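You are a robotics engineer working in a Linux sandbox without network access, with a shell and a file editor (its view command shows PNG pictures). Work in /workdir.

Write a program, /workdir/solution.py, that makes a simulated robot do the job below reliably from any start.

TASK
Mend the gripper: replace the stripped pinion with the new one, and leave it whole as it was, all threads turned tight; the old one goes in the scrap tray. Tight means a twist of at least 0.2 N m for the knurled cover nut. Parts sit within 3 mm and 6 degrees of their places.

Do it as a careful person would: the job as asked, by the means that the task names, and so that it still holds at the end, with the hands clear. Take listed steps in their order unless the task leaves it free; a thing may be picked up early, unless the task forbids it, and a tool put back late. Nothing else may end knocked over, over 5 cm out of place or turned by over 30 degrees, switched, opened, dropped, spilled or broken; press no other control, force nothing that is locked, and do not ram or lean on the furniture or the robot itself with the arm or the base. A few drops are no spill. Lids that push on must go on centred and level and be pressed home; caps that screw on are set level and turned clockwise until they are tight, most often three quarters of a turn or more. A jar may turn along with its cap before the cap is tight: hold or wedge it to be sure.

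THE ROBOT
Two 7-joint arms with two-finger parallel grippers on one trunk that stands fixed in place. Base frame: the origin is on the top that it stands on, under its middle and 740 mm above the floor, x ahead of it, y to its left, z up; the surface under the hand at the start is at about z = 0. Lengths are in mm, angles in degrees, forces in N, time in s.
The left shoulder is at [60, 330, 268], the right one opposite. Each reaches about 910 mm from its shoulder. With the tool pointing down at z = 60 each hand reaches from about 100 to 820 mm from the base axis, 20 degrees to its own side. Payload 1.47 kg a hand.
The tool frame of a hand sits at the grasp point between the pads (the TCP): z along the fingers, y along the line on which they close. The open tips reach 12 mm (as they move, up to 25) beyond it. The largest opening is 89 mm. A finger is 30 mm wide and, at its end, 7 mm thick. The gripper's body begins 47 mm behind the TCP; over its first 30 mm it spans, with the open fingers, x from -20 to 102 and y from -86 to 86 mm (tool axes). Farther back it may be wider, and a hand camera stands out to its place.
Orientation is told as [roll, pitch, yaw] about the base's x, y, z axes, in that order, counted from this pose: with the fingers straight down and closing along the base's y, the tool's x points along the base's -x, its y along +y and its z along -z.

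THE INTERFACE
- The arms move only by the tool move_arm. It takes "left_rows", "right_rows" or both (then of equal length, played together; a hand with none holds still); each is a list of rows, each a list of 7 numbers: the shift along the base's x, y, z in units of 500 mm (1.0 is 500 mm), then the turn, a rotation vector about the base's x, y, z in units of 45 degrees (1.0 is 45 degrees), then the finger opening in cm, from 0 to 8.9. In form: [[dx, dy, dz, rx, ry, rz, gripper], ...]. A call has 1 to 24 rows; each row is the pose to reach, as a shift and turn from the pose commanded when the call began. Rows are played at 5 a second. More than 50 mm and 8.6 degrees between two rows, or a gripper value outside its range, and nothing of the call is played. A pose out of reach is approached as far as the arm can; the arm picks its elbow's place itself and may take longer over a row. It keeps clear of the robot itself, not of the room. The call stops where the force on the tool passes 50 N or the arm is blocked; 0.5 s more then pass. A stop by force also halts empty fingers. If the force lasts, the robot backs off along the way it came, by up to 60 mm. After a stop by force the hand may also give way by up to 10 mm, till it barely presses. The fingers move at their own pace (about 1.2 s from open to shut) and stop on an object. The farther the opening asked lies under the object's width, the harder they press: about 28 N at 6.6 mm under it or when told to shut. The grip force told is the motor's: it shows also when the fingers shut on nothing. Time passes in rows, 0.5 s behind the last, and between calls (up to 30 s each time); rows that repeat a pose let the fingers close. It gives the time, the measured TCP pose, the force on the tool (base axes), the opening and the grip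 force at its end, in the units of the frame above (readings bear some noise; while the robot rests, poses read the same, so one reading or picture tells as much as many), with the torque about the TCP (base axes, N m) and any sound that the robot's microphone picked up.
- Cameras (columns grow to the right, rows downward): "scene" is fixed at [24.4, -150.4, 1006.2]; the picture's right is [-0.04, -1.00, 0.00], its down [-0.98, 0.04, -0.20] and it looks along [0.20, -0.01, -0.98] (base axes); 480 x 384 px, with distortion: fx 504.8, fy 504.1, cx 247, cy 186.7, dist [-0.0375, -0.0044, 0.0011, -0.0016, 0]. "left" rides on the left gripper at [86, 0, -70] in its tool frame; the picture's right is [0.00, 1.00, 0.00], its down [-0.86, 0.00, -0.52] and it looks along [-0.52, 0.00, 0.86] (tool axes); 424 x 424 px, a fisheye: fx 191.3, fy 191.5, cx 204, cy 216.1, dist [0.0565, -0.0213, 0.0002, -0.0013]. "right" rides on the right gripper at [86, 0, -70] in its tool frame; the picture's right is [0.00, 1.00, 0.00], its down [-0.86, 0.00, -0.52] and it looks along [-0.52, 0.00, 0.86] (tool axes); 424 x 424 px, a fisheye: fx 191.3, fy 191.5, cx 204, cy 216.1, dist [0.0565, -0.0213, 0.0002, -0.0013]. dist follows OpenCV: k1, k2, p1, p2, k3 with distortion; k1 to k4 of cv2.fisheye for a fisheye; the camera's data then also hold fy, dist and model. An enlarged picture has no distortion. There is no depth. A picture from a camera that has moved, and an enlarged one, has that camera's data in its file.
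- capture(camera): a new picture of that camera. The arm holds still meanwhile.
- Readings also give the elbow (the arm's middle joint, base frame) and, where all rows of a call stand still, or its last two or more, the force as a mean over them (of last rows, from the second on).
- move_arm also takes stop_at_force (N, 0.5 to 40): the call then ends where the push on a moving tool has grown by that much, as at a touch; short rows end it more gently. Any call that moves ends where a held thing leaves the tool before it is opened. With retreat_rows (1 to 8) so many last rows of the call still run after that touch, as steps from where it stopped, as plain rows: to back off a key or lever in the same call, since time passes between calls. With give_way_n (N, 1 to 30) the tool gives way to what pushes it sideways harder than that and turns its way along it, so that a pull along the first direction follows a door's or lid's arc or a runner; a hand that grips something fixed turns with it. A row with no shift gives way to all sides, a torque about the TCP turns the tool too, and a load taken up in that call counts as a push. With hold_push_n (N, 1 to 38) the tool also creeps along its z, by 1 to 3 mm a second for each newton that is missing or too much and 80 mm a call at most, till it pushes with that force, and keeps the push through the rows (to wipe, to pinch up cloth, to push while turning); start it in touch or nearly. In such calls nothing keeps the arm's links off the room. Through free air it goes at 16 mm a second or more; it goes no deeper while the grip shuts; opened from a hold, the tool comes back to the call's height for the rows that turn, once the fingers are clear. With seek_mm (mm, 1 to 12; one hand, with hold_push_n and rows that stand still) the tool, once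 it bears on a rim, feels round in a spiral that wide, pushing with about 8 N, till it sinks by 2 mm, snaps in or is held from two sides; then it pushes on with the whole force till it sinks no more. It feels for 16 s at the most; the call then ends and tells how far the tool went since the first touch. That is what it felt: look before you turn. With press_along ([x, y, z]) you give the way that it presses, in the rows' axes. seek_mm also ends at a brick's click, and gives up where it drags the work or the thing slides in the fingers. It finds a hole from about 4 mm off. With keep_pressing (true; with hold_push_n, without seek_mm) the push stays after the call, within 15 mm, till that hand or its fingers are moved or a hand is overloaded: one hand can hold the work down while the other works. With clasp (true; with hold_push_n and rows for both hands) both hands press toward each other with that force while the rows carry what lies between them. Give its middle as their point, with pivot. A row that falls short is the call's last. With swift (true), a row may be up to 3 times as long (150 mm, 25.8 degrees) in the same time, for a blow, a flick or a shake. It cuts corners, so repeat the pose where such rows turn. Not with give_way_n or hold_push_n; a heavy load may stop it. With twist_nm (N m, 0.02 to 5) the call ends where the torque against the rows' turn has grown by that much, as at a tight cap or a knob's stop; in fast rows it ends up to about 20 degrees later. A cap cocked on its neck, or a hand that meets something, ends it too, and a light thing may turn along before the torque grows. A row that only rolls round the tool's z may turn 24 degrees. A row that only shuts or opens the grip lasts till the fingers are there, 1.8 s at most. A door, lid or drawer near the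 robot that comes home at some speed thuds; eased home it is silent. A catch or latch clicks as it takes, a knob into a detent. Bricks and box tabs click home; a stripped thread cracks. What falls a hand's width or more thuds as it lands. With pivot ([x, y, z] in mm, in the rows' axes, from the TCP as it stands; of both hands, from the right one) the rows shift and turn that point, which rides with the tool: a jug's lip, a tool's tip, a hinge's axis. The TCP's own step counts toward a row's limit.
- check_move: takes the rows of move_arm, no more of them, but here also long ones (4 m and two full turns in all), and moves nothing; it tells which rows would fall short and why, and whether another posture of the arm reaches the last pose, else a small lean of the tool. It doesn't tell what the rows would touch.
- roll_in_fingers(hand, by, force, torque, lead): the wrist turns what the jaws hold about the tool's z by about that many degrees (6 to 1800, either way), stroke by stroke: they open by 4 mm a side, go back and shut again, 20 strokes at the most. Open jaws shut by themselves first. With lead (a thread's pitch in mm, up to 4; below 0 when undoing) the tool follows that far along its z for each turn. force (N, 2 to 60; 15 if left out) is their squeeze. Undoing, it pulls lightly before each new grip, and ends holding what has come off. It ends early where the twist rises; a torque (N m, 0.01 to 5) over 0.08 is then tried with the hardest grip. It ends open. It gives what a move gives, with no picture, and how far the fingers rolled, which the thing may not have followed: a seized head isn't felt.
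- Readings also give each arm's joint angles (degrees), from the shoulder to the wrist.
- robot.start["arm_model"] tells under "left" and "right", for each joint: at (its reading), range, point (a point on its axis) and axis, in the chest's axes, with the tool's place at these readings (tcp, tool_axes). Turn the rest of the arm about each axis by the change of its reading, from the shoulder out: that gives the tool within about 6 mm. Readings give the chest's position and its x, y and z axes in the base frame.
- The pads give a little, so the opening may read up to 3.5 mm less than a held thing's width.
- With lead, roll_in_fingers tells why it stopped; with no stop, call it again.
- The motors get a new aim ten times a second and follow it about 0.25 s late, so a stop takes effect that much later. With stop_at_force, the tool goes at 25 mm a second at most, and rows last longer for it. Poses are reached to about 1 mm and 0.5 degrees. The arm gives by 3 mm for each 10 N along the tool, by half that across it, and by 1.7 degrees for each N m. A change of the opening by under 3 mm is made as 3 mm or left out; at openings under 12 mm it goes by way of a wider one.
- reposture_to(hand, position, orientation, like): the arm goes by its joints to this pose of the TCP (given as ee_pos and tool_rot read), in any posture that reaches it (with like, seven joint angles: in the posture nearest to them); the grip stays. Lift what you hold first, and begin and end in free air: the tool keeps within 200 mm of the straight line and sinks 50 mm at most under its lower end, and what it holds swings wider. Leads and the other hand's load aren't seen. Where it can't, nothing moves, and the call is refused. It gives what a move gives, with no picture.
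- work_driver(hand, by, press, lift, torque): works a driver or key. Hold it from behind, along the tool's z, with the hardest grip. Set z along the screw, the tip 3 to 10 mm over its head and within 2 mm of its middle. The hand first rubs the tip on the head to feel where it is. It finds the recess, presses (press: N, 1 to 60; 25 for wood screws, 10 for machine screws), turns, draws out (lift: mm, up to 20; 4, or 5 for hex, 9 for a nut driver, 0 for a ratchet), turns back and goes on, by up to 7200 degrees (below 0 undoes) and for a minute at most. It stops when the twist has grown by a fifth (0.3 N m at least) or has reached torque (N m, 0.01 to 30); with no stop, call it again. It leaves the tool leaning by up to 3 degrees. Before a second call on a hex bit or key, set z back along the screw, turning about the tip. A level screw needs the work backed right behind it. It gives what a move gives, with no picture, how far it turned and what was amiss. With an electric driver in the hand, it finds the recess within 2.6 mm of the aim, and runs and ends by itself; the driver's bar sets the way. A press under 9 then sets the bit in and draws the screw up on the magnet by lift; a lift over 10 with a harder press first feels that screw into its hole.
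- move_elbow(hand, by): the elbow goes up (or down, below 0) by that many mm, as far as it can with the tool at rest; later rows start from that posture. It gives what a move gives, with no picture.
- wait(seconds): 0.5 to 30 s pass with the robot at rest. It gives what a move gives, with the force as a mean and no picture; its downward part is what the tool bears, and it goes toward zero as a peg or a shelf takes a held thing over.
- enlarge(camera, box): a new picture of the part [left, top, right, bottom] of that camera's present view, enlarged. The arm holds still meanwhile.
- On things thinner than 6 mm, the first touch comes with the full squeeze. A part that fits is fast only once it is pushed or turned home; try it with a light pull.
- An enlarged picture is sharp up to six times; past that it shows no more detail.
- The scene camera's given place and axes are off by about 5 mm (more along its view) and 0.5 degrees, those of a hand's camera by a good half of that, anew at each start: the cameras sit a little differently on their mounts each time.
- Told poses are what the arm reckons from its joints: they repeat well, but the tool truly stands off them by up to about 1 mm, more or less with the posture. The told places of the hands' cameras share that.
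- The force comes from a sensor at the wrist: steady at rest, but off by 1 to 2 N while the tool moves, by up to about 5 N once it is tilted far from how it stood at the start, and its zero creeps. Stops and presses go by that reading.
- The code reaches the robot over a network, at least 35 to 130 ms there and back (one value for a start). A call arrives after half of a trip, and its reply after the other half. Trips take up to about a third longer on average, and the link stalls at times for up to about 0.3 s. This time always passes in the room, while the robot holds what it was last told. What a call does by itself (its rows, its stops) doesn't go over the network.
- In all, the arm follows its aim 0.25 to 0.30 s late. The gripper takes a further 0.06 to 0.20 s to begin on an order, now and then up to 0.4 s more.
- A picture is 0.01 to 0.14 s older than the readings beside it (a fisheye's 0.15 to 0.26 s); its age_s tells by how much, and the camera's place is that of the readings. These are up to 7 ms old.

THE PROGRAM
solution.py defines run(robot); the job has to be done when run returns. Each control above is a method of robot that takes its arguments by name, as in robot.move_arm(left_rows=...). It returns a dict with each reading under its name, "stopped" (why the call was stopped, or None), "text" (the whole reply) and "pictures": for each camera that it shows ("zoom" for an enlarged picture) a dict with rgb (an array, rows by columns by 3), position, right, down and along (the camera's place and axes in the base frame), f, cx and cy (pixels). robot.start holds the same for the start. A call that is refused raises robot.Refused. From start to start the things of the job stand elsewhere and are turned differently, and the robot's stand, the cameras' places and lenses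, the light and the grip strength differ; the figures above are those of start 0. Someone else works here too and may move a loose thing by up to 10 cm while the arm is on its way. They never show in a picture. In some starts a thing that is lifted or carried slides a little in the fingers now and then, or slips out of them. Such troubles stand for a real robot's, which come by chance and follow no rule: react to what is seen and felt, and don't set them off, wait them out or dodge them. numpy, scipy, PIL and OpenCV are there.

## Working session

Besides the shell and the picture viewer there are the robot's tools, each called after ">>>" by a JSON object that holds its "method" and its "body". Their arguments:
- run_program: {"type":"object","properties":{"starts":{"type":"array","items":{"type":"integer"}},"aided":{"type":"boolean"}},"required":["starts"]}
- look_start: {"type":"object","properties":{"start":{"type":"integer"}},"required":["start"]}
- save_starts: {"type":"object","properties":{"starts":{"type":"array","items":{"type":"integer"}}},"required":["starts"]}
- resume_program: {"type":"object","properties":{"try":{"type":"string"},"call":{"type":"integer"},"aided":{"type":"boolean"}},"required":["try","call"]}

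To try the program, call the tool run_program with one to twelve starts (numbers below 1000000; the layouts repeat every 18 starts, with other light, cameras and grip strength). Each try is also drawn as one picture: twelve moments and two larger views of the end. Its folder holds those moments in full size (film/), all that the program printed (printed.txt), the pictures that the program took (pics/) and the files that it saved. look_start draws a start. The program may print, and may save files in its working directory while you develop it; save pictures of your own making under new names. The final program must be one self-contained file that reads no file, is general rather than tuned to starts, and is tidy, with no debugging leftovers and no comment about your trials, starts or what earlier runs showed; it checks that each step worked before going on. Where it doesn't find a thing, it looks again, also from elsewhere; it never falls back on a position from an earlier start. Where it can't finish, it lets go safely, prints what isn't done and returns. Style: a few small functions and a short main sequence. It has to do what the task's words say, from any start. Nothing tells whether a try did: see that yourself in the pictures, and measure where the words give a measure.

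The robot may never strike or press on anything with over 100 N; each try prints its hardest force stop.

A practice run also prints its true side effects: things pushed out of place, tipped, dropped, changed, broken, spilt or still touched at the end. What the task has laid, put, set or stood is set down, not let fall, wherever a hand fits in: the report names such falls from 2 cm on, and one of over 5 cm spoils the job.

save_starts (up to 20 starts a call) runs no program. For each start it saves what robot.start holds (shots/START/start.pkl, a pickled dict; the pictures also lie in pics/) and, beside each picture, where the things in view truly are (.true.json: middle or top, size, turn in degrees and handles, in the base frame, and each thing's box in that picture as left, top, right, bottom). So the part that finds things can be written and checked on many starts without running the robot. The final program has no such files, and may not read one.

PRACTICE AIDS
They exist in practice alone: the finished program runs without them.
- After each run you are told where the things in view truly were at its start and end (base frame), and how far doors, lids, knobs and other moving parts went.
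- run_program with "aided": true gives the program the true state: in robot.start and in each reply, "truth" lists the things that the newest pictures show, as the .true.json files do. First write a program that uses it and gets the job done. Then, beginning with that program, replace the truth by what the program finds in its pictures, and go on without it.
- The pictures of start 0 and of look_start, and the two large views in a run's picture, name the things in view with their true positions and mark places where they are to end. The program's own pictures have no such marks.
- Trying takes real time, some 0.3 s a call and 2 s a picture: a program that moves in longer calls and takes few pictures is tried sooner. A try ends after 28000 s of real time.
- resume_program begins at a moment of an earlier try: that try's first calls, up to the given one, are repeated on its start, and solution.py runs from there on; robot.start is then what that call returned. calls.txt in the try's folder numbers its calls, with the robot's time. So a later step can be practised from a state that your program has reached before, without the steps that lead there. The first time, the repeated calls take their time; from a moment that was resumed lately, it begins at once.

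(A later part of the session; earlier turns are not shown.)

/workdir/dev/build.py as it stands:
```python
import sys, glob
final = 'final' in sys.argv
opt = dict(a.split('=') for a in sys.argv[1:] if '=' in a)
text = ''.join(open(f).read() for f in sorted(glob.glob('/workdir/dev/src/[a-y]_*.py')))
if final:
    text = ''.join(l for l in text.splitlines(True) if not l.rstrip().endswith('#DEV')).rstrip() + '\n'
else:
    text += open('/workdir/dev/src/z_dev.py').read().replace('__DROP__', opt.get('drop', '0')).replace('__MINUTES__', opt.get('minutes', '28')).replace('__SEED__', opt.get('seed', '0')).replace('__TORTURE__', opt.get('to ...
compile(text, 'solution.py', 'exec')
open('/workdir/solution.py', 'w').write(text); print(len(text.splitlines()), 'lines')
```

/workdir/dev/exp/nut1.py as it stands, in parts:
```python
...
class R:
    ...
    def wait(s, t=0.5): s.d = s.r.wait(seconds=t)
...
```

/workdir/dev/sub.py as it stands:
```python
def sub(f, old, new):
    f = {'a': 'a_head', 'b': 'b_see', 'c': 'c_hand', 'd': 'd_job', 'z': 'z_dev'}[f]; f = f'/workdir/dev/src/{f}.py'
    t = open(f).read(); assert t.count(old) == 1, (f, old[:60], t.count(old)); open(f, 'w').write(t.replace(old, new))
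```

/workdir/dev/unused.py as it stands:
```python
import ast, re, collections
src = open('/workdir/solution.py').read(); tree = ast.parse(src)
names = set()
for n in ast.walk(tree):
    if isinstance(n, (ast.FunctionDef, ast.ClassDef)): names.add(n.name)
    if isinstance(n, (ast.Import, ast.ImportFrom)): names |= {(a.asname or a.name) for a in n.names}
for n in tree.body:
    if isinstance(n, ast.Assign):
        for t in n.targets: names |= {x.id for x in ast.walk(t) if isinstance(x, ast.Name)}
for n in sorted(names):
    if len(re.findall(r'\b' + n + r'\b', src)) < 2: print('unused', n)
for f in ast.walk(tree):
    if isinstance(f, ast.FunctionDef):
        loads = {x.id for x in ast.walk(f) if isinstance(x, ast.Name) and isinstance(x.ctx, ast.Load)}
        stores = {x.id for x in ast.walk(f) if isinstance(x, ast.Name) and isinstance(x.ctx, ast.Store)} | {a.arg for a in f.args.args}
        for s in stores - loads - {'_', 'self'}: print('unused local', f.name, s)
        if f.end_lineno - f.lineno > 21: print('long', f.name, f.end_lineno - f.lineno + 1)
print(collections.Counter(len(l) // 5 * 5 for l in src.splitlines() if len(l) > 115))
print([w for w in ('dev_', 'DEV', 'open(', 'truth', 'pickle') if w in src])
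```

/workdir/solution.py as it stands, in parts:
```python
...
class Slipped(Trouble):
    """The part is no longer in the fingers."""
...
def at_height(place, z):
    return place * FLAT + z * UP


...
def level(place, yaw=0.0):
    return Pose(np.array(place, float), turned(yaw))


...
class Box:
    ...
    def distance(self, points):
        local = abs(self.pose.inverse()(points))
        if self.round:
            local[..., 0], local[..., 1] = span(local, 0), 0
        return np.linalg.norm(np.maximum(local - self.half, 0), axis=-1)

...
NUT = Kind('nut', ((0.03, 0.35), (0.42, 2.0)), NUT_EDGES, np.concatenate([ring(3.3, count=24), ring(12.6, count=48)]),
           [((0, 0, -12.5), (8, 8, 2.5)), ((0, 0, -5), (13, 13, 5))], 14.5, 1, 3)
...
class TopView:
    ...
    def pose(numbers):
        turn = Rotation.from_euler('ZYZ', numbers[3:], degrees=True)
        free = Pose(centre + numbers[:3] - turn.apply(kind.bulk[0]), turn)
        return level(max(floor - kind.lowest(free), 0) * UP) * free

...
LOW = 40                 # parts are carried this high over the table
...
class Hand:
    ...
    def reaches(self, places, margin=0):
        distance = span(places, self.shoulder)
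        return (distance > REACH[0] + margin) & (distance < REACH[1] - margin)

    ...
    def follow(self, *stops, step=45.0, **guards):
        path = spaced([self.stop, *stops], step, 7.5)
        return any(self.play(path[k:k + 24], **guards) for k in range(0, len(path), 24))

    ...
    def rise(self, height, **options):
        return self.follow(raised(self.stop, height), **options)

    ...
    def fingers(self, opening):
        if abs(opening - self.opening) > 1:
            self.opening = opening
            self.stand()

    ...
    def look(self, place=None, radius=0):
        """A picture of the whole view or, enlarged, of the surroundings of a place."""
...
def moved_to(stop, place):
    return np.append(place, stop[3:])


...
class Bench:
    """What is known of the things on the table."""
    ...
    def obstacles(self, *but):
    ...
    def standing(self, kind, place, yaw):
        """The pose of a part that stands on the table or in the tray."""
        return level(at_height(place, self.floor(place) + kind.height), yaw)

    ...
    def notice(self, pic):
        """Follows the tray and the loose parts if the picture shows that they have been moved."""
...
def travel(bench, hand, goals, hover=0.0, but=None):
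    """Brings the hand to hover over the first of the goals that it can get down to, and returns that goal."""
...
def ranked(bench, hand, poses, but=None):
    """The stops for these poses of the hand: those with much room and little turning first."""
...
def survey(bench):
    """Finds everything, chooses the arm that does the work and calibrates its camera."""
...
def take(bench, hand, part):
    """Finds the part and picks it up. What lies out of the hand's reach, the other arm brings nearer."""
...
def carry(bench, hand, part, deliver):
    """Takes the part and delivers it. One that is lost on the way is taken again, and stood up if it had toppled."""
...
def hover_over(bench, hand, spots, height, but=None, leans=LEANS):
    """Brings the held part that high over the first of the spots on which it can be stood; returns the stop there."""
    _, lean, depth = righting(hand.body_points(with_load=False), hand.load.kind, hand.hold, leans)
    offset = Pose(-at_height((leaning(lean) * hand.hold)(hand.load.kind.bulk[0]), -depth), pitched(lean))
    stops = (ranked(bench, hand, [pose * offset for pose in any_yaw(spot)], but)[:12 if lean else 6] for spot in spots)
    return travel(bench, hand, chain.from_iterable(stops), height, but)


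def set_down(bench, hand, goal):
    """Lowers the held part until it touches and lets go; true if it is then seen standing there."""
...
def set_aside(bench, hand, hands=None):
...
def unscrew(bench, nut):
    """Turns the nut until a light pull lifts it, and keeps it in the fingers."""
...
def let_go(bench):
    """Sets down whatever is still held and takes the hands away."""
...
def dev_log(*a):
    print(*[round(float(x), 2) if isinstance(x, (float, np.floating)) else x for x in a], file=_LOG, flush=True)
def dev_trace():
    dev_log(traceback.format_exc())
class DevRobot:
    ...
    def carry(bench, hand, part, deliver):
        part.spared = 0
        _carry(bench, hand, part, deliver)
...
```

```bash
cd /workdir/runs; for d in 045_*; do echo "== $d"; grep -A1 "^TWIST" $d/log.txt | grep -v "^--" | sed -E 's/J=\[[^]]*\] j7=[-0-9.]+ E=\[[^]]*\]//; s/t=[0-9.]+ \[[^]]*\] r=\[[^]]*\]//' | cut -c1-200; done
```

```text
== 045_start165
TWIST idle -0.01 gripped -0.03
  [516 l n12 o0 {'twist_nm': 0.24}]  w=25.6 g=21.3 F=[-0.5, 0.4, 0.1] Tz=-0.09  stopped in row 8 (left hand): the torque grew by the amount asked; the commanded pose is now the measured one
TWIST idle -0.02 gripped 0.02
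  [628 l n12 o0 {'twist_nm': 0.18}]  w=25.6 g=21.1 F=[-0.5, -0.1, -0.2] Tz=-0.07  stopped in row 2 (left hand): the torque grew by the amount asked; the commanded pose is now the measured one
== 045_start180
TWIST idle 0.01 gripped 0.0
  [517 l n12 o0 {'twist_nm': 0.23}]  w=26.0 g=27.8 F=[-0.2, -0.3, 1.0] Tz=-0.13  stopped in row 2 (left hand): the torque grew by the amount asked; the commanded pose is now the measured one
TWIST idle 0.02 gripped 0.05
  [629 l n12 o0 {'twist_nm': 0.19}]  w=26.0 g=27.9 F=[0.1, -0.8, -0.1] Tz=-0.22  stopped in row 3 (left hand): the torque grew by the amount asked; the commanded pose is now the measured one
== 045_start181
TWIST idle -0.01 gripped 0.03
  [528 l n12 o0 {'twist_nm': 0.18}]  w=25.5 g=21.0 F=[0.1, -0.4, -0.6] Tz=-0.12  stopped in row 3 (left hand): the torque grew by the amount asked; the commanded pose is now the measured one
TWIST idle -0.01 gripped 0.01
  [641 l n12 o0 {'twist_nm': 0.2}]  w=25.9 g=21.0 F=[-1.0, 0.0, 0.0] Tz=-0.11  stopped in row 5 (left hand): the torque grew by the amount asked; the commanded pose is now the measured one
== 045_start182
TWIST idle 0.02 gripped -0.04
  [522 l n12 o0 {'twist_nm': 0.28}]  w=25.6 g=28.3 F=[0.4, -0.6, 0.4] Tz=0.0  stopped in row 4 (left hand): the torque grew by the amount asked; the commanded pose is now the measured one
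TWIST idle 0.0 gripped -0.03
  [636 l n12 o0 {'twist_nm': 0.25}]  w=25.6 g=27.8 F=[0.9, -0.4, 0.2] Tz=-0.11  stopped in row 3 (left hand): the torque grew by the amount asked; the commanded pose is now the measured one
== 045_start183
TWIST idle 0.01 gripped 0.03
  [707 l n12 o0 {'twist_nm': 0.2}]  w=25.5 g=28.0 F=[-0.5, 0.1, -0.2] Tz=-0.14  stopped in row 2 (left hand): the torque grew by the amount asked; the commanded pose is now the measured one
TWIST idle 0.0 gripped 0.02
  [820 l n12 o0 {'twist_nm': 0.2}]  w=26.1 g=28.2 F=[-0.5, 0.0, 0.2] Tz=-0.16  stopped in row 2 (left hand): the torque grew by the amount asked; the commanded pose is now the measured one
== 045_start184
TWIST idle 0.01 gripped 0.04
  [631 l n12 o0 {'twist_nm': 0.19}]  w=25.5 g=28.2 F=[0.2, -0.2, 0.7] Tz=-0.11  stopped in row 2 (left hand): the torque grew by the amount asked; the commanded pose is now the measured one
TWIST idle 0.01 gripped 0.0
  [754 l n12 o0 {'twist_nm': 0.23}]  w=25.5 g=27.7 F=[0.8, 0.0, 0.8] Tz=-0.1  stopped in row 3 (left hand): the torque grew by the amount asked; the commanded pose is now the measured one
== 045_start186
TWIST idle -0.01 gripped 0.01
  [567 l n12 o0 {'twist_nm': 0.2}]  w=25.5 g=22.8 F=[-0.2, -0.3, 0.2] Tz=-0.07  stopped in row 2 (left hand): the torque grew by the amount asked; the commanded pose is now the measured one
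TWIST idle -0.01 gripped 0.0
  [679 l n12 o0 {'twist_nm': 0.21}]  w=25.5 g=22.8 F=[-0.3, 0.7, 0.8] Tz=-0.14  stopped in row 4 (left hand): the torque grew by the amount asked; the commanded pose is now the measured one
== 045_start187
TWIST idle -0.01 gripped -0.07
  [916 l n12 o0 {'twist_nm': 0.28}]  w=25.5 g=27.8 F=[0.1, 0.7, 0.6] Tz=-0.07  stopped in row 8 (left hand): the torque grew by the amount asked; the commanded pose is now the measured one
TWIST idle 0.0 gripped 0.02
  [1029 l n12 o0 {'twist_nm': 0.2}]  w=25.5 g=28.0 F=[-0.5, 0.7, 0.1] Tz=-0.04  stopped in row 2 (left hand): the torque grew by the amount asked; the commanded pose is now the measured one
== 045_start189
TWIST idle -0.02 gripped 0.03
  [477 l n12 o0 {'twist_nm': 0.17}]  w=25.5 g=27.5 F=[-0.4, -1.0, 1.4] Tz=-0.19  stopped in row 2 (left hand): the torque grew by the amount asked; the commanded pose is now the measured one
TWIST idle -0.03 gripped -0.05
  [590 l n12 o0 {'twist_nm': 0.24}]  w=25.8 g=27.3 F=[0.4, 1.0, 1.1] Tz=-0.2  stopped in row 2 (left hand): the torque grew by the amount asked; the commanded pose is now the measured one
== 045_start190
TWIST idle 0.02 gripped -0.01
  [472 l n12 o0 {'twist_nm': 0.25}]  w=25.6 g=27.9 F=[1.0, -1.6, -0.1] Tz=-0.09  stopped in row 3 (left hand): the torque grew by the amount asked; the commanded pose is now the measured one
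TWIST idle 0.03 gripped -0.03
  [583 l n12 o0 {'twist_nm': 0.28}]  w=25.6 g=28.0 F=[-0.4, 0.3, 0.1] Tz=0.0  stopped in row 6 (left hand): the torque grew by the amount asked; the commanded pose is now the measured one
== 045_start194
TWIST idle -0.01 gripped -0.07
  [568 l n12 o0 {'twist_nm': 0.28}]  w=25.6 g=27.9 F=[0.5, -0.1, 0.0] Tz=-0.13  stopped in row 2 (left hand): the torque grew by the amount asked; the commanded pose is now the measured one
TWIST idle -0.02 gripped -0.04
  [683 l n12 o0 {'twist_nm': 0.24}]  w=25.6 g=28.3 F=[-0.2, -0.2, 0.0] Tz=-0.19  stopped in row 3 (left hand): the torque grew by the amount asked; the commanded pose is now the measured one
== 045_start197
TWIST idle 0.0 gripped -0.05
  [470 l n12 o0 {'twist_nm': 0.27}]  w=25.6 g=28.3 F=[-0.4, 0.6, 0.6] Tz=-0.11  stopped in row 7 (left hand): the torque grew by the amount asked; the commanded pose is now the measured one
TWIST idle 0.01 gripped 0.07
  [583 l n12 o0 {'twist_nm': 0.16}]  w=25.9 g=27.8 F=[-0.3, 0.9, 0.1] Tz=-0.09  stopped in row 2 (left hand): the torque grew by the amount asked; the commanded pose is now the measured one
```

```bash
cd /workdir/dev; cp -r src src_bak_045; cat > e21.py <<'EOF'
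from sub import sub
sub('c', """            raise Slipped(f'the {part.kind.name} slipped out of the fingers')""",
"""            print(f'The {part.kind.name} slipped out of the fingers.')
            raise Slipped(f'the {part.kind.name} is no longer held')""")
sub('d', """        try:
            if hand.load is not part:
                take(bench, hand, part)
            if (part.makeshift or hand.hold.tilt > 4) and deliver is not to_tray:
                set_aside(bench, hand)
            elif deliver(bench, hand):
                return
        except Slipped as slip:
            print(slip)
""", """        with suppress(Slipped):
            if hand.load is not part:
                take(bench, hand, part)
            if (part.makeshift or hand.hold.tilt > 4) and deliver is not to_tray:
                set_aside(bench, hand)
            elif deliver(bench, hand):
                return
""")
sub('d', """        try:
            unscrew(bench, nut)
        except Slipped as slip:
            print(slip)
""", """        with suppress(Slipped):
            unscrew(bench, nut)
""")
sub('d', """            return tight
        unscrew(bench, nut)
""", """            return tight
        with suppress(Slipped):
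            unscrew(bench, nut)
""")
EOF
python3 e21.py; python3 build.py final; cp ../solution.py final_046.py; python3 unused.py; python3 build.py
cat > exp/wall1.py <<'EOF'


def run(robot):
    bench = Bench(DevRobot(robot)); survey(bench)
    hand, nut = bench.worker, bench.nuts[0]
    with suppress(Slipped):
        unscrew(bench, nut)
    def tray_truth(tag):
        tr = bench.robot.capture(camera='left')['truth']
        things = tr if isinstance(tr, list) else [t for v in tr.values() for t in (v['things'] if isinstance(v, dict) else v)]
        line = sorted({(t['name'], tuple(t['centre']), t['yaw'], t['tilt']) for t in things if 'centre' in t and ('tray' in t['name'] or ('nut' in t['name'] and t['centre'][2] < 60))})
        print(tag, line); dev_log('TRUTH', tag, line)
    done = 0
    for yaw, rim in ((90, 65), (0, 50), (270, 65), (180, 50)):
        side = level(at_height(bench.tray.pose.place, 0), bench.tray.pose.yaw + yaw)
        spot = side([rim + 36, 0, 0])
        if not hand.reaches(spot, 30) or min(b.distance(at_height(side([rim + 60, 0, 0]), 10)) for b in bench.obstacles(bench.tray) + bench.posts) < 55:
            continue
        try:
            carry(bench, hand, nut, lambda b, h: set_down(b, h, hover_over(b, h, [spot], LOW)))
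            hand.fingers(0)
            away = side([rim + 36 + 13 + 15 + 8, 0, 29])
            stops = ranked(bench, hand, [level(away, side.yaw + k) for k in (0, 180)])
            goal = travel(bench, hand, stops, hover=40)
            hand.follow(goal, step=8)
            hand.follow(moved_to(goal, side([rim + 9 + 13 + 14, 0, 29])), step=2, stop_at_force=5)
            hand.follow(goal, step=8); hand.rise(100); hand.fingers(60)
            nut.pose = bench.standing(NUT, side([rim + 10, 0, 0]), 0)
            tray_truth('pushed'); bench.notice(hand.look())
            t0 = bench.robot.wait(seconds=0.5)['t']
            carry(bench, hand, nut, set_aside)
            hand.rise(100); tray_truth(f"recovered after {bench.robot.wait(seconds=0.5)['t'] - t0:.0f} s")
            done += 1
        except (Trouble, robot.Refused) as trouble:
            dev_trace(); print('failed', yaw, trouble)
        if done == 2:
            break
    let_go(bench)
EOF
cat exp/wall1.py >> ../solution.py; python3 -m py_compile ../solution.py
```

```text
1600 lines
unused __call__
unused __mul__
unused run
long lying_pose 27
long leaning_grips 27
Counter({115: 27, 120: 2})
[]
1771 lines
```

>>> {"method": "run_program", "body": {"starts": [3,1,10,14], "aided": true}}

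```text
start 3: the program ran to its end; ended at 874 s after 647 calls; force stops 0; side effects: none; picture: runs/046_start3/film.png
truly, at the start (base frame, mm): gripper jaw middle [348.0, -102.0, 105.0], turned -90.0 degrees; gripper jaw middle [362.0, -158.0, 105.0], turned 90.0 degrees; new pinion middle [171.0, -173.0, 13.0], turned 30.0 degrees; gear cover middle [355.0, -130.0, 91.0], turned -90.0 degrees; knurled cover nut middle [308.0, -130.0, 93.0], turned -90.0 degrees; knurled cover nut middle [402.0, -130.0, 93.0], turned -90.0 degrees; stripped pinion middle [355.0, -130.0, 83.0], turned -90.0 degrees; scrap top [521.0, 120.0, 4.0], turned -101.0 degrees; scrap tray middle [521.0, 120.0, 14.0], turned -101.0 degrees; leaflet middle [586.0, -210.0, 133.0], turned -103.0 degrees
truly, at the end (base frame, mm): gripper jaw middle [348.0, -102.0, 105.0], turned -90.0 degrees; gripper jaw middle [362.0, -158.0, 105.0], turned 90.0 degrees; new pinion middle [171.0, -173.0, 13.0], turned 30.0 degrees; gear cover middle [355.0, -130.0, 91.0], turned -90.0 degrees; knurled cover nut middle [308.0, -130.0, 93.0], turned -90.0 degrees; knurled cover nut middle [436.0, 269.0, 8.0], turned 171.0 degrees; stripped pinion middle [355.0, -130.0, 83.0], turned -90.0 degrees; scrap top [521.0, 103.0, 4.0], turned -100.0 degrees
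pushed [('knurled cover nut', (462.0, 129.0, 8.0), 158.0, 0), ('scrap tray', (522.0, 119.0, 14.0), -100.0, 0)]
recovered after 174 s [('knurled cover nut', (356.0, 89.0, 8.0), 177.0, 0), ('scrap tray', (524.0, 119.0, 14.0), -100.0, 0)]
pushed [('knurled cover nut', (536.0, 192.0, 8.0), 136.0, 0), ('scrap tray', (524.0, 117.0, 14.0), -100.0, 0)]
recovered after 445 s [('knurled cover nut', (436.0, 269.0, 8.0), 171.0, 0), ('scrap tray', (521.0, 103.0, 14.0), -100.0, 0)]

start 1: the program ran to its end; ended at 920 s after 757 calls; force stops 0; side effects: none; picture: runs/046_start1/film.png
truly, at the start (base frame, mm): gripper jaw middle [298.0, 48.0, 105.0], turned -90.0 degrees; gripper jaw middle [312.0, -8.0, 105.0], turned 90.0 degrees; new pinion middle [428.0, -300.0, 13.0], turned 108.0 degrees; gear cover middle [305.0, 20.0, 91.0], turned -90.0 degrees; knurled cover nut middle [258.0, 20.0, 93.0], turned -90.0 degrees; knurled cover nut middle [352.0, 20.0, 93.0], turned -90.0 degrees; stripped pinion middle [305.0, 20.0, 83.0], turned -90.0 degrees; scrap top [232.0, 322.0, 4.0], turned -111.0 degrees; leaflet middle [554.0, -18.0, 133.0], turned -80.0 degrees; scrap tray middle [232.0, 322.0, 14.0], turned -111.0 degrees
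truly, at the end (base frame, mm): gripper jaw middle [298.0, 48.0, 105.0], turned -90.0 degrees; gripper jaw middle [312.0, -8.0, 105.0], turned 90.0 degrees; new pinion middle [428.0, -300.0, 13.0], turned 108.0 degrees; gear cover middle [305.0, 20.0, 91.0], turned -90.0 degrees; knurled cover nut middle [446.0, 300.0, 8.0], turned -97.0 degrees; knurled cover nut middle [352.0, 20.0, 93.0], turned -90.0 degrees; stripped pinion middle [305.0, 20.0, 83.0], turned -90.0 degrees; scrap top [225.0, 314.0, 4.0], turned -111.0 degrees
pushed [('knurled cover nut', (257.0, 389.0, 8.0), -102.0, 0), ('scrap tray', (231.0, 318.0, 14.0), -111.0, 0)]
recovered after 427 s [('knurled cover nut', (446.0, 360.0, 8.0), 172.0, 0), ('scrap tray', (229.0, 313.0, 14.0), -111.0, 0)]
pushed [('knurled cover nut', (283.0, 292.0, 8.0), 170.0, 0), ('scrap tray', (227.0, 314.0, 14.0), -111.0, 0)]
recovered after 161 s [('knurled cover nut', (446.0, 300.0, 8.0), -97.0, 0), ('scrap tray', (225.0, 314.0, 14.0), -111.0, 0)]

start 10: the program ran to its end; ended at 169 s after 127 calls; force stops 0; side effects: none; picture: runs/046_start10/film.png
truly, at the start (base frame, mm): gripper jaw middle [283.0, -74.0, 105.0], turned -45.0 degrees; gripper jaw middle [333.0, -103.0, 105.0], turned 135.0 degrees; new pinion middle [289.0, -204.0, 13.0], turned -40.0 degrees; gear cover middle [308.0, -88.0, 91.0], turned -45.0 degrees; knurled cover nut middle [274.0, -122.0, 93.0], turned -45.0 degrees; knurled cover nut middle [341.0, -55.0, 93.0], turned -45.0 degrees; stripped pinion middle [308.0, -88.0, 83.0], turned -45.0 degrees; scrap top [174.0, 135.0, 4.0], turned -22.0 degrees; leaflet middle [552.0, 27.0, 133.0], turned -40.0 degrees
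truly, at the end (base frame, mm): gripper jaw middle [283.0, -74.0, 105.0], turned -45.0 degrees; gripper jaw middle [333.0, -103.0, 105.0], turned 135.0 degrees; new pinion middle [289.0, -204.0, 13.0], turned -40.0 degrees; gear cover middle [308.0, -88.0, 91.0], turned -45.0 degrees; knurled cover nut middle [274.0, -122.0, 93.0], turned -45.0 degrees; knurled cover nut middle [141.0, 53.0, 8.0], turned -87.0 degrees; stripped pinion middle [308.0, -88.0, 83.0], turned -45.0 degrees; scrap top [174.0, 135.0, 4.0], turned -22.0 degrees; leaflet middle [552.0, 27.0, 133.0], turned -40.0 degrees; scrap tray middle [174.0, 135.0, 14.0], turned -22.0 degrees
failed 180 the left hand finds no way there

start 14: the program ran to its end; ended at 722 s after 592 calls; force stops 0; side effects: none; picture: runs/046_start14/film.png
truly, at the start (base frame, mm): gripper jaw middle [248.0, -202.0, 105.0], turned -90.0 degrees; gripper jaw middle [262.0, -258.0, 105.0], turned 90.0 degrees; new pinion middle [129.0, -232.0, 13.0], turned 9.0 degrees; gear cover middle [255.0, -230.0, 91.0], turned -90.0 degrees; knurled cover nut middle [208.0, -230.0, 93.0], turned -90.0 degrees; knurled cover nut middle [302.0, -230.0, 93.0], turned -90.0 degrees; stripped pinion middle [255.0, -230.0, 83.0], turned -90.0 degrees; scrap top [343.0, 35.0, 4.0], turned -103.0 degrees; leaflet middle [485.0, -335.0, 133.0], turned -89.0 degrees; scrap tray middle [343.0, 35.0, 14.0], turned -103.0 degrees
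truly, at the end (base frame, mm): gripper jaw middle [248.0, -202.0, 105.0], turned -90.0 degrees; gripper jaw middle [262.0, -258.0, 105.0], turned 90.0 degrees; new pinion middle [129.0, -232.0, 13.0], turned 9.0 degrees; gear cover middle [255.0, -230.0, 91.0], turned -90.0 degrees; knurled cover nut middle [208.0, -230.0, 93.0], turned -90.0 degrees; knurled cover nut middle [174.0, -30.0, 8.0], turned -122.0 degrees; stripped pinion middle [255.0, -230.0, 83.0], turned -90.0 degrees; scrap top [358.0, 39.0, 4.0], turned -103.0 degrees
pushed [('knurled cover nut', (326.0, -38.0, 8.0), -92.0, 0), ('scrap tray', (344.0, 36.0, 14.0), -103.0, 0)]
recovered after 185 s [('knurled cover nut', (176.0, -31.0, 8.0), 3.0, 0), ('scrap tray', (345.0, 43.0, 14.0), -103.0, 0)]
pushed [('knurled cover nut', (292.0, 56.0, 8.0), 20.0, 0), ('scrap tray', (351.0, 41.0, 14.0), -103.0, 0)]
recovered after 295 s [('knurled cover nut', (174.0, -30.0, 8.0), -122.0, 0), ('scrap tray', (358.0, 39.0, 14.0), -103.0, 0)]
```

```bash
cd /workdir/dev; cp final_046.py ../solution.py; cd /workdir/runs; tail -12 046_start10/log.txt | grep -A12 Traceback | head -14; grep -A10 Traceback 046_start10/log.txt | head -14; for d in 046_start3 046_start1 046_start14; do echo "== $d"; awk '/TRUTH pushed/{p=1} /TRUTH recovered/{print; p=0} p' $d/log.txt | grep -E "TRUTH|LYING|SLIPPED|stop_at_force': (6|12)\}|n1 o0 \]" | grep -vE "n1 o0 \].* w=(36|60)" | sed -E 's/J=\[[^]]*\] j7=[-0-9.]+ E=\[[^]]*\]//; s/ Tz=[-0-9.]+//; s/shares.*//' | cut -c1-175; done
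```

```text
Traceback (most recent call last):
  File "solution.py", line 1795, in run
    goal = travel(bench, hand, stops, hover=40)
  File "solution.py", line 960, in travel
    raise NoWay(f'the {hand.side} hand finds no way there')
<run_path>.NoWay: the left hand finds no way there

  [121 l n1 o10 ] t=160.2 [140.8, 54.7, 79.0] r=[0.0, 0.0, -120.0] w=10.0 g=0.0 F=[0.1, -0.3, 0.4] Tz=-0.01 J=[65, -20, 10, 165, 6, 35, 130] j7=129.6 E=[31, 373, 561]
  [124 l n24 o10 ] t=166.3 [373.6, 114.6, 399.9] r=[0.0, 0.2, 135.1] w=10.0 g=0.1 F=[0.1, 0.0, 0.2] Tz=0.01 J=[75, -21, -31, 106, -11, 92, 0] j7=0.1 E=[69, 399, 558]
  [125 l n1 o0 ] t=168.0 [373.7, 115.0, 400.2] r=[0.1, 0.0, 135.1] w=10.0 g=0.1 F=[-0.1, -0.1, 0.0] Tz=0.01 J=[33, -17, 1, 106, 0, 91, -11] j7=-10.7 E=[29, 350, 563]
  [127 l n1 o10 ] t=168.8 [373.6, 115.0, 400.1] r=[0.1, 0.1, 135.1] w=10.0 g=0.0 F=[-0.1, -0.4, 0.2] Tz=0.01 J=[33, -17, 1, 106, 0, 91, -11] j7=-10.7 E=[29, 350, 563]
Traceback (most recent call last):
  File "solution.py", line 1795, in run
    goal = travel(bench, hand, stops, hover=40)
  File "solution.py", line 960, in travel
    raise NoWay(f'the {hand.side} hand finds no way there')
<run_path>.NoWay: the left hand finds no way there

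  [121 l n1 o10 ] t=160.2 [140.8, 54.7, 79.0] r=[0.0, 0.0, -120.0] w=10.0 g=0.0 F=[0.1, -0.3, 0.4] Tz=-0.01 J=[65, -20, 10, 165, 6, 35, 130] j7=129.6 E=[31, 373, 561]
  [124 l n24 o10 ] t=166.3 [373.6, 114.6, 399.9] r=[0.0, 0.2, 135.1] w=10.0 g=0.1 F=[0.1, 0.0, 0.2] Tz=0.01 J=[75, -21, -31, 106, -11, 92, 0] j7=0.1 E=[69, 399, 558]
  [125 l n1 o0 ] t=168.0 [373.7, 115.0, 400.2] r=[0.1, 0.0, 135.1] w=10.0 g=0.1 F=[-0.1, -0.1, 0.0] Tz=0.01 J=[33, -17, 1, 106, 0, 91, -11] j7=-10.7 E=[29, 350, 563]
  [127 l n1 o10 ] t=168.8 [373.6, 115.0, 400.1] r=[0.1, 0.1, 135.1] w=10.0 g=0.0 F=[-0.1, -0.4, 0.2] Tz=0.01 J=[33, -17, 1, 106, 0, 91, -11] j7=-10.7 E=[29, 350, 563]
== 046_start3
TRUTH pushed [('knurled cover nut', (462.0, 129.0, 8.0), 158.0, 0), ('scrap tray', (522.0, 119.0, 14.0), -100.0, 0)]
LYING lie013 nut centre [460.85 129.73  14.18] tilt 138.71 axis [ 0.63 -0.21 -0.75] yaw 84.77 low 0.0 
  [212 l n8 o36 {'stop_at_force': 6}] t=286.6 [454.0, 130.9, 31.3] r=[0.3, 0.2, 165.0] w=35.6 g=0.0 F=[0.2, 0.3, 0.0] 
  [213 l n1 o0 ] t=288.1 [454.1, 130.9, 31.6] r=[0.3, 0.3, 165.0] w=25.5 g=27.9 F=[0.5, 0.6, 0.4] 
  [215 l n3 o0 {'stop_at_force': 12}] t=291.6 [454.3, 131.6, 51.2] r=[0.0, -0.1, 165.1] w=25.5 g=27.7 F=[0.3, 0.6, -0.2] 
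  [222 l n1 o0 ] t=301.2 [300.8, 74.5, 45.4] r=[0.6, 60.4, -164.3] w=25.5 g=27.9 F=[0.5, 0.0, -0.3] 
  [235 l n1 o0 ] t=320.3 [350.8, 88.8, 199.5] r=[-0.1, 0.1, 146.9] w=35.6 g=0.1 F=[0.1, 0.2, -0.1] 
  [250 l n8 o36 {'stop_at_force': 6}] t=334.8 [368.5, 95.9, 29.7] r=[0.0, 0.0, 144.4] w=35.6 g=0.0 F=[0.4, 0.1, 0.3] 
  [251 l n1 o0 ] t=336.2 [368.3, 96.2, 29.4] r=[0.0, 0.0, 144.4] w=26.0 g=28.0 F=[0.1, 0.3, 0.5] 
  [253 l n3 o0 {'stop_at_force': 12}] t=339.8 [368.5, 96.3, 48.8] r=[0.0, 0.0, 144.4] w=26.0 g=27.9 F=[0.1, 0.5, -0.4] 
  [258 l n1 o0 ] t=346.6 [354.5, 89.2, 69.1] r=[-0.1, 0.1, 135.0] w=26.0 g=27.7 F=[0.1, -0.3, -0.5] 
  [261 l n1 o0 ] t=348.8 [355.7, 90.2, 45.9] r=[-0.1, 0.1, 135.0] w=26.0 g=28.0 F=[0.1, 0.1, -0.3] 
TRUTH recovered after 174 s [('knurled cover nut', (356.0, 89.0, 8.0), 177.0, 0), ('scrap tray', (524.0, 119.0, 14.0), -100.0, 0)]
TRUTH pushed [('knurled cover nut', (536.0, 192.0, 8.0), 136.0, 0), ('scrap tray', (524.0, 117.0, 14.0), -100.0, 0)]
  [357 l n1 o0 ] t=473.7 [536.6, 192.1, 198.8] r=[-0.3, 0.1, -81.1] w=35.6 g=0.0 F=[0.0, 0.7, -0.1] 
LYING lie029 nut centre [536.09 194.59  14.34] tilt 135.04 axis [-0.   -0.71 -0.71] yaw 47.03 low 0.0 
  [400 l n8 o36 {'stop_at_force': 6}] t=533.9 [537.0, 194.2, 39.4] r=[0.2, 40.1, -104.7] w=35.6 g=0.0 F=[0.4, -0.3, 0.7] 
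  [401 l n1 o0 ] t=535.4 [536.8, 194.3, 39.3] r=[0.2, 40.1, -104.7] w=0.0 g=22.4 F=[0.3, 0.6, 1.4] 
LYING lie030 nut centre [532.46 186.37  14.66] tilt 128.72 axis [ 0.05 -0.78 -0.63] yaw 112.38 low 0.0 
LYING lie033 nut centre [532.83 186.26  14.33] tilt 135.0 axis [ 0.01 -0.71 -0.71] yaw 75.31 low -0.0 
  [574 l n8 o36 {'stop_at_force': 6}] t=781.9 [533.9, 189.5, 35.6] r=[0.0, -19.9, 75.1] w=36.1 g=0.1 F=[0.4, 0.0, 0.5] 
  [575 l n1 o0 ] t=783.3 [534.0, 189.4, 35.8] r=[-0.1, -19.9, 75.1] w=25.5 g=27.5 F=[0.5, 0.1, 0.9] 
  [577 l n12 o0 {'stop_at_force': 12}] t=788.6 [529.8, 174.9, 86.5] r=[0.2, -20.2, 75.0] w=25.5 g=27.9 F=[0.6, 0.3, -0.1] 
  [584 l n1 o0 ] t=799.3 [400.4, 326.4, 45.7] r=[-0.1, 59.9, 104.9] w=25.5 g=28.2 F=[1.1, 0.8, -1.7] 
  [597 l n1 o0 ] t=817.3 [415.9, 273.3, 200.2] r=[-0.2, 0.0, 161.9] w=35.6 g=0.0 F=[0.9, 0.4, 0.5] 
  [621 l n8 o36 {'stop_at_force': 6}] t=841.6 [422.4, 246.2, 30.0] r=[0.3, 0.0, 165.4] w=35.6 g=0.0 F=[0.8, 0.1, 0.7] 
  [622 l n1 o0 ] t=843.1 [422.3, 246.2, 30.0] r=[0.3, 0.0, 165.3] w=25.5 g=28.3 F=[0.7, 0.4, 0.5] 
  [624 l n3 o0 {'stop_at_force': 12}] t=846.6 [421.9, 246.2, 48.6] r=[0.3, 0.0, 165.4] w=25.5 g=27.6 F=[0.1, 0.4, 0.0] 
  [629 l n1 o0 ] t=853.6 [433.8, 269.2, 70.7] r=[-0.1, 0.2, 164.9] w=25.5 g=27.5 F=[0.4, 0.3, 0.1] 
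  [632 l n1 o0 ] t=855.8 [435.1, 269.8, 46.3] r=[-0.1, -0.3, 165.4] w=25.5 g=27.7 F=[0.5, 0.6, -0.1] 
TRUTH recovered after 445 s [('knurled cover nut', (436.0, 269.0, 8.0), 171.0, 0), ('scrap tray', (521.0, 103.0, 14.0), -100.0, 0)]
== 046_start1
TRUTH pushed [('knurled cover nut', (257.0, 389.0, 8.0), -102.0, 0), ('scrap tray', (231.0, 318.0, 14.0), -111.0, 0)]
LYING lie013 nut centre [258.41 391.57  12.78] tilt 89.49 axis [-0.47 -0.88  0.01] yaw 154.58 low 0.0 
  [221 l n8 o36 {'stop_at_force': 6}] t=281.3 [254.3, 377.3, 55.9] r=[-0.1, 40.1, -105.2] w=36.4 g=0.1 F=[1.1, 1.3, 2.8]  stopped in row 5 (left hand): the force on the tool c
LYING lie014 nut centre [257.88 393.24  14.53] tilt 132.47 axis [-0.15 -0.72 -0.68] yaw 36.27 low 0.0 
  [311 l n8 o36 {'stop_at_force': 6}] t=386.2 [258.6, 392.8, 47.2] r=[-0.3, -20.1, 75.2] w=36.4 g=0.0 F=[0.3, 0.0, 0.6]  left hand out of reach, approached as far as the arm c
  [327 l n8 o36 {'stop_at_force': 6}] t=405.3 [260.3, 400.4, 37.4] r=[-0.1, 20.1, -104.9] w=36.4 g=0.1 F=[0.0, 0.3, 0.3] 
  [328 l n1 o0 ] t=406.7 [260.3, 400.3, 37.5] r=[-0.1, 20.1, -104.9] w=24.8 g=27.9 F=[0.4, -0.1, 0.5] 
  [330 l n12 o0 {'stop_at_force': 12}] t=411.9 [256.2, 385.4, 88.7] r=[-0.1, 20.1, -104.9] w=24.8 g=28.0 F=[0.4, 0.0, -0.4] 
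  [337 l n1 o0 ] t=420.0 [435.6, 462.7, 63.4] r=[0.1, -30.0, -104.9] w=24.8 g=27.8 F=[0.1, 0.1, 0.7] 
  [340 l n1 o0 ] t=422.0 [431.9, 444.0, 45.3] r=[-0.1, -30.4, -104.8] w=24.8 g=27.7 F=[0.1, 0.0, 0.4] 
LYING lie017 nut centre [421.21 405.54  11.72] tilt 52.06 axis [-0.15 -0.77  0.61] yaw -37.15 low 0.0 
  [433 l n8 o36 {'stop_at_force': 6}] t=539.9 [420.0, 397.4, 34.8] r=[0.0, 39.8, -105.2] w=36.4 g=0.1 F=[0.6, 0.5, 0.5] 
  [434 l n1 o0 ] t=541.3 [420.1, 397.6, 35.0] r=[0.0, 39.8, -105.2] w=26.0 g=27.8 F=[0.7, 0.7, 1.0] 
  [436 l n12 o0 {'stop_at_force': 12}] t=546.5 [412.6, 369.6, 78.6] r=[0.0, 39.8, -104.7] w=26.0 g=27.7 F=[0.6, 0.7, -0.1] 
  [443 l n1 o0 ] t=555.6 [464.0, 359.3, 68.6] r=[-0.4, -10.0, 179.7] w=26.0 g=28.4 F=[0.3, 0.2, 0.5] 
  [446 l n1 o0 ] t=557.6 [457.7, 360.3, 45.1] r=[0.2, -10.0, 179.7] w=26.0 g=27.9 F=[0.3, 0.4, 0.6] 
  [469 l n8 o36 {'stop_at_force': 6}] t=585.0 [444.3, 360.2, 29.1] r=[0.1, 0.1, -174.5] w=36.0 g=0.1 F=[0.1, 0.4, 0.9] 
  [470 l n1 o0 ] t=586.2 [444.2, 360.2, 29.1] r=[0.1, 0.1, -174.0] w=25.6 g=27.6 F=[0.1, 0.4, 1.4] 
  [472 l n3 o0 {'stop_at_force': 12}] t=589.7 [444.2, 359.9, 48.1] r=[0.1, 0.1, -174.0] w=25.6 g=28.6 F=[0.1, 0.4, 0.5] 
  [477 l n1 o0 ] t=596.2 [445.2, 360.6, 68.8] r=[-0.2, 0.0, -179.8] w=25.6 g=28.0 F=[0.1, 0.3, 0.4] 
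  [480 l n1 o0 ] t=598.2 [446.3, 360.0, 45.0] r=[0.2, -0.2, -179.9] w=25.6 g=27.3 F=[0.1, 0.6, 0.2] 
TRUTH recovered after 427 s [('knurled cover nut', (446.0, 360.0, 8.0), 172.0, 0), ('scrap tray', (229.0, 313.0, 14.0), -111.0, 0)]
TRUTH pushed [('knurled cover nut', (283.0, 292.0, 8.0), 170.0, 0), ('scrap tray', (227.0, 314.0, 14.0), -111.0, 0)]
LYING lie038 nut centre [285.16 290.59  10.82] tilt 40.92 axis [-0.63  0.18  0.76] yaw 179.86 low -0.0 
  [695 l n8 o36 {'stop_at_force': 6}] t=847.0 [291.8, 289.1, 32.7] r=[0.1, 0.0, 165.0] w=36.0 g=0.1 F=[0.5, 0.6, 0.8] 
  [696 l n1 o0 ] t=848.2 [291.9, 289.1, 32.8] r=[0.1, 0.0, 165.0] w=26.0 g=28.2 F=[0.5, 0.6, 0.9] 
  [698 l n3 o0 {'stop_at_force': 12}] t=851.6 [292.0, 288.7, 51.6] r=[0.0, -0.1, 165.0] w=26.0 g=28.2 F=[0.2, 0.6, 0.0] 
  [703 l n1 o0 ] t=858.0 [444.5, 345.2, 62.9] r=[-0.3, -39.9, -89.7] w=25.6 g=27.7 F=[0.1, 0.6, 0.6] 
  [716 l n1 o0 ] t=875.9 [445.2, 311.7, 199.8] r=[0.0, 0.0, -158.9] w=35.6 g=0.0 F=[0.5, 0.8, 0.5] 
  [731 l n8 o36 {'stop_at_force': 6}] t=889.9 [444.2, 282.4, 29.4] r=[0.3, 0.3, -146.7] w=35.6 g=0.1 F=[0.5, 0.7, 0.5] 
  [732 l n1 o0 ] t=891.3 [444.2, 282.4, 29.4] r=[0.3, 0.3, -146.7] w=26.0 g=27.7 F=[0.6, 0.7, 0.8] 
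  [734 l n3 o0 {'stop_at_force': 12}] t=894.7 [444.0, 282.6, 48.2] r=[-0.2, 0.2, -146.7] w=26.0 g=28.3 F=[0.6, 0.7, 0.0] 
  [739 l n1 o0 ] t=901.1 [444.4, 299.9, 70.0] r=[0.0, 0.1, -165.3] w=26.0 g=27.9 F=[0.2, 0.6, 0.0] 
  [742 l n1 o0 ] t=903.0 [444.4, 299.8, 45.1] r=[0.0, 0.1, -165.2] w=26.0 g=28.2 F=[0.5, 0.9, -0.1] 
TRUTH recovered after 161 s [('knurled cover nut', (446.0, 300.0, 8.0), -97.0, 0), ('scrap tray', (225.0, 314.0, 14.0), -111.0, 0)]
== 046_start14
TRUTH pushed [('knurled cover nut', (326.0, -38.0, 8.0), -92.0, 0), ('scrap tray', (344.0, 36.0, 14.0), -103.0, 0)]
LYING lie013 nut centre [325.66 -41.74  12.77] tilt 90.08 axis [ 0.09  1.   -0.  ] yaw 175.27 low 0.0 
  [214 l n8 o36 {'stop_at_force': 6}] t=273.1 [324.7, -44.1, 36.2] r=[0.0, -20.3, -105.1] w=36.0 g=0.0 F=[0.1, -0.6, -0.2] 
  [215 l n1 o0 ] t=274.5 [325.0, -44.3, 36.2] r=[0.2, -20.1, -104.9] w=25.6 g=27.7 F=[-0.2, -0.3, -0.2] 
  [217 l n12 o0 {'stop_at_force': 12}] t=279.8 [328.7, -29.3, 87.6] r=[-0.3, -19.8, -104.7] w=25.6 g=27.7 F=[0.0, -0.4, -0.9] 
  [230 l n1 o0 ] t=294.5 [227.8, -35.9, 52.8] r=[0.4, 50.2, 15.2] w=25.6 g=27.6 F=[-0.2, -0.1, -0.6] 
  [243 l n1 o0 ] t=311.9 [178.0, -49.7, 199.8] r=[0.1, 0.1, 83.3] w=35.5 g=0.1 F=[-0.3, -0.1, -0.2] 
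  [246 l n1 o0 ] t=313.8 [174.5, -50.1, 200.1] r=[0.1, 0.1, 86.6] w=35.5 g=0.0 F=[-0.2, 0.0, -0.3] 
  [268 l n8 o36 {'stop_at_force': 6}] t=335.2 [153.2, -58.8, 29.1] r=[0.2, 0.2, 165.6] w=35.5 g=0.1 F=[-0.1, -0.4, -0.1] 
  [269 l n1 o0 ] t=336.6 [153.1, -58.8, 29.1] r=[0.2, 0.2, 165.6] w=25.6 g=27.9 F=[-0.2, -0.1, 0.4] 
  [271 l n3 o0 {'stop_at_force': 12}] t=340.1 [152.8, -58.5, 48.7] r=[-0.3, 0.1, 165.6] w=25.6 g=28.3 F=[-0.5, -0.4, -0.2] 
  [276 l n1 o0 ] t=346.6 [175.8, -30.3, 68.7] r=[-0.2, 0.1, 150.1] w=25.6 g=27.8 F=[0.0, -0.2, -0.5] 
  [279 l n1 o0 ] t=348.7 [174.7, -29.4, 45.4] r=[-0.1, 0.1, 150.2] w=25.6 g=27.5 F=[-0.4, -0.5, -0.5] 
TRUTH recovered after 185 s [('knurled cover nut', (176.0, -31.0, 8.0), 3.0, 0), ('scrap tray', (345.0, 43.0, 14.0), -103.0, 0)]
TRUTH pushed [('knurled cover nut', (292.0, 56.0, 8.0), 20.0, 0), ('scrap tray', (351.0, 41.0, 14.0), -103.0, 0)]
  [348 l n1 o0 ] t=439.5 [292.1, 55.6, 240.9] r=[-0.2, -0.1, 20.4] w=35.5 g=0.0 F=[0.0, 0.2, -0.2] 
  [363 l n1 o0 ] t=454.6 [291.1, 56.2, 229.8] r=[-0.2, 0.0, 169.9] w=35.5 g=0.0 F=[-0.3, -0.1, -0.2] 
LYING lie030 nut centre [289.3   56.71  14.74] tilt 126.24 axis [ 0.75 -0.3  -0.59] yaw 109.31 low -0.0 
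  [415 l n8 o36 {'stop_at_force': 6}] t=517.2 [286.0, 57.4, 36.4] r=[0.1, -19.7, 165.4] w=35.5 g=0.0 F=[-0.6, 0.0, 0.2] 
  [416 l n1 o0 ] t=518.6 [285.9, 57.5, 36.3] r=[0.1, -19.7, 165.4] w=25.6 g=27.9 F=[-0.4, -0.1, 0.3] 
  [418 l n12 o0 {'stop_at_force': 12}] t=523.8 [301.0, 53.6, 87.3] r=[0.1, -19.7, 165.4] w=25.6 g=27.8 F=[0.0, 0.0, -0.3] 
  [435 l n1 o0 ] t=538.9 [196.1, 31.6, 44.9] r=[-0.6, 60.2, 44.4] w=25.6 g=28.0 F=[-0.2, -0.4, -0.3] 
  [448 l n1 o0 ] t=556.4 [157.8, -7.5, 200.4] r=[0.0, 0.0, 146.8] w=35.5 g=0.0 F=[-0.4, 0.1, 0.5] 
  [460 l n1 o0 ] t=567.1 [155.1, -10.2, 240.1] r=[-0.2, 0.1, -4.3] w=35.5 g=0.1 F=[0.0, -0.3, 0.6] 
  [475 l n1 o0 ] t=582.5 [154.3, -10.6, 231.1] r=[0.0, 0.0, 145.0] w=35.5 g=0.0 F=[-0.1, -0.2, 0.4] 
LYING lie033 nut centre [136.67 -11.3   11.68] tilt 52.06 axis [-0.47  0.63  0.61] yaw 177.25 low 0.0 
  [527 l n8 o36 {'stop_at_force': 6}] t=642.3 [134.6, -9.0, 30.1] r=[-0.2, -19.8, 134.9] w=35.5 g=0.0 F=[0.2, 0.1, 0.2] 
  [528 l n1 o0 ] t=643.7 [135.5, -9.8, 30.3] r=[-0.2, -19.8, 134.9] w=26.4 g=28.5 F=[0.1, 0.2, 0.8] 
  [530 l n12 o0 {'stop_at_force': 12}] t=648.9 [146.1, -20.6, 81.5] r=[-0.2, -19.9, 134.9] w=26.4 g=27.3 F=[0.1, 0.4, -0.3] 
  [537 l n1 o0 ] t=658.2 [160.1, -57.8, 64.0] r=[-0.3, -40.0, 60.4] w=26.4 g=27.6 F=[-0.3, -0.2, 0.2] 
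  [563 l n8 o36 {'stop_at_force': 6}] t=688.5 [172.1, -34.3, 28.9] r=[0.0, 0.3, 84.1] w=36.0 g=0.1 F=[-0.3, 0.0, 0.3] 
  [564 l n1 o0 ] t=689.9 [172.1, -34.1, 28.9] r=[0.0, 0.3, 84.1] w=25.9 g=27.8 F=[0.1, 0.1, 0.6] 
  [566 l n3 o0 {'stop_at_force': 12}] t=693.2 [171.9, -33.5, 47.6] r=[0.0, -0.5, 84.1] w=25.9 g=28.1 F=[-0.3, -0.2, 0.1] 
  [571 l n1 o0 ] t=699.7 [174.5, -29.7, 69.2] r=[-0.1, 0.1, 75.1] w=25.9 g=27.6 F=[-0.3, -0.4, 0.1] 
  [574 l n1 o0 ] t=701.8 [175.7, -29.4, 44.9] r=[0.3, -0.1, 75.2] w=25.9 g=28.2 F=[0.1, -0.3, 0.1] 
TRUTH recovered after 295 s [('knurled cover nut', (174.0, -30.0, 8.0), -122.0, 0), ('scrap tray', (358.0, 39.0, 14.0), -103.0, 0)]
```

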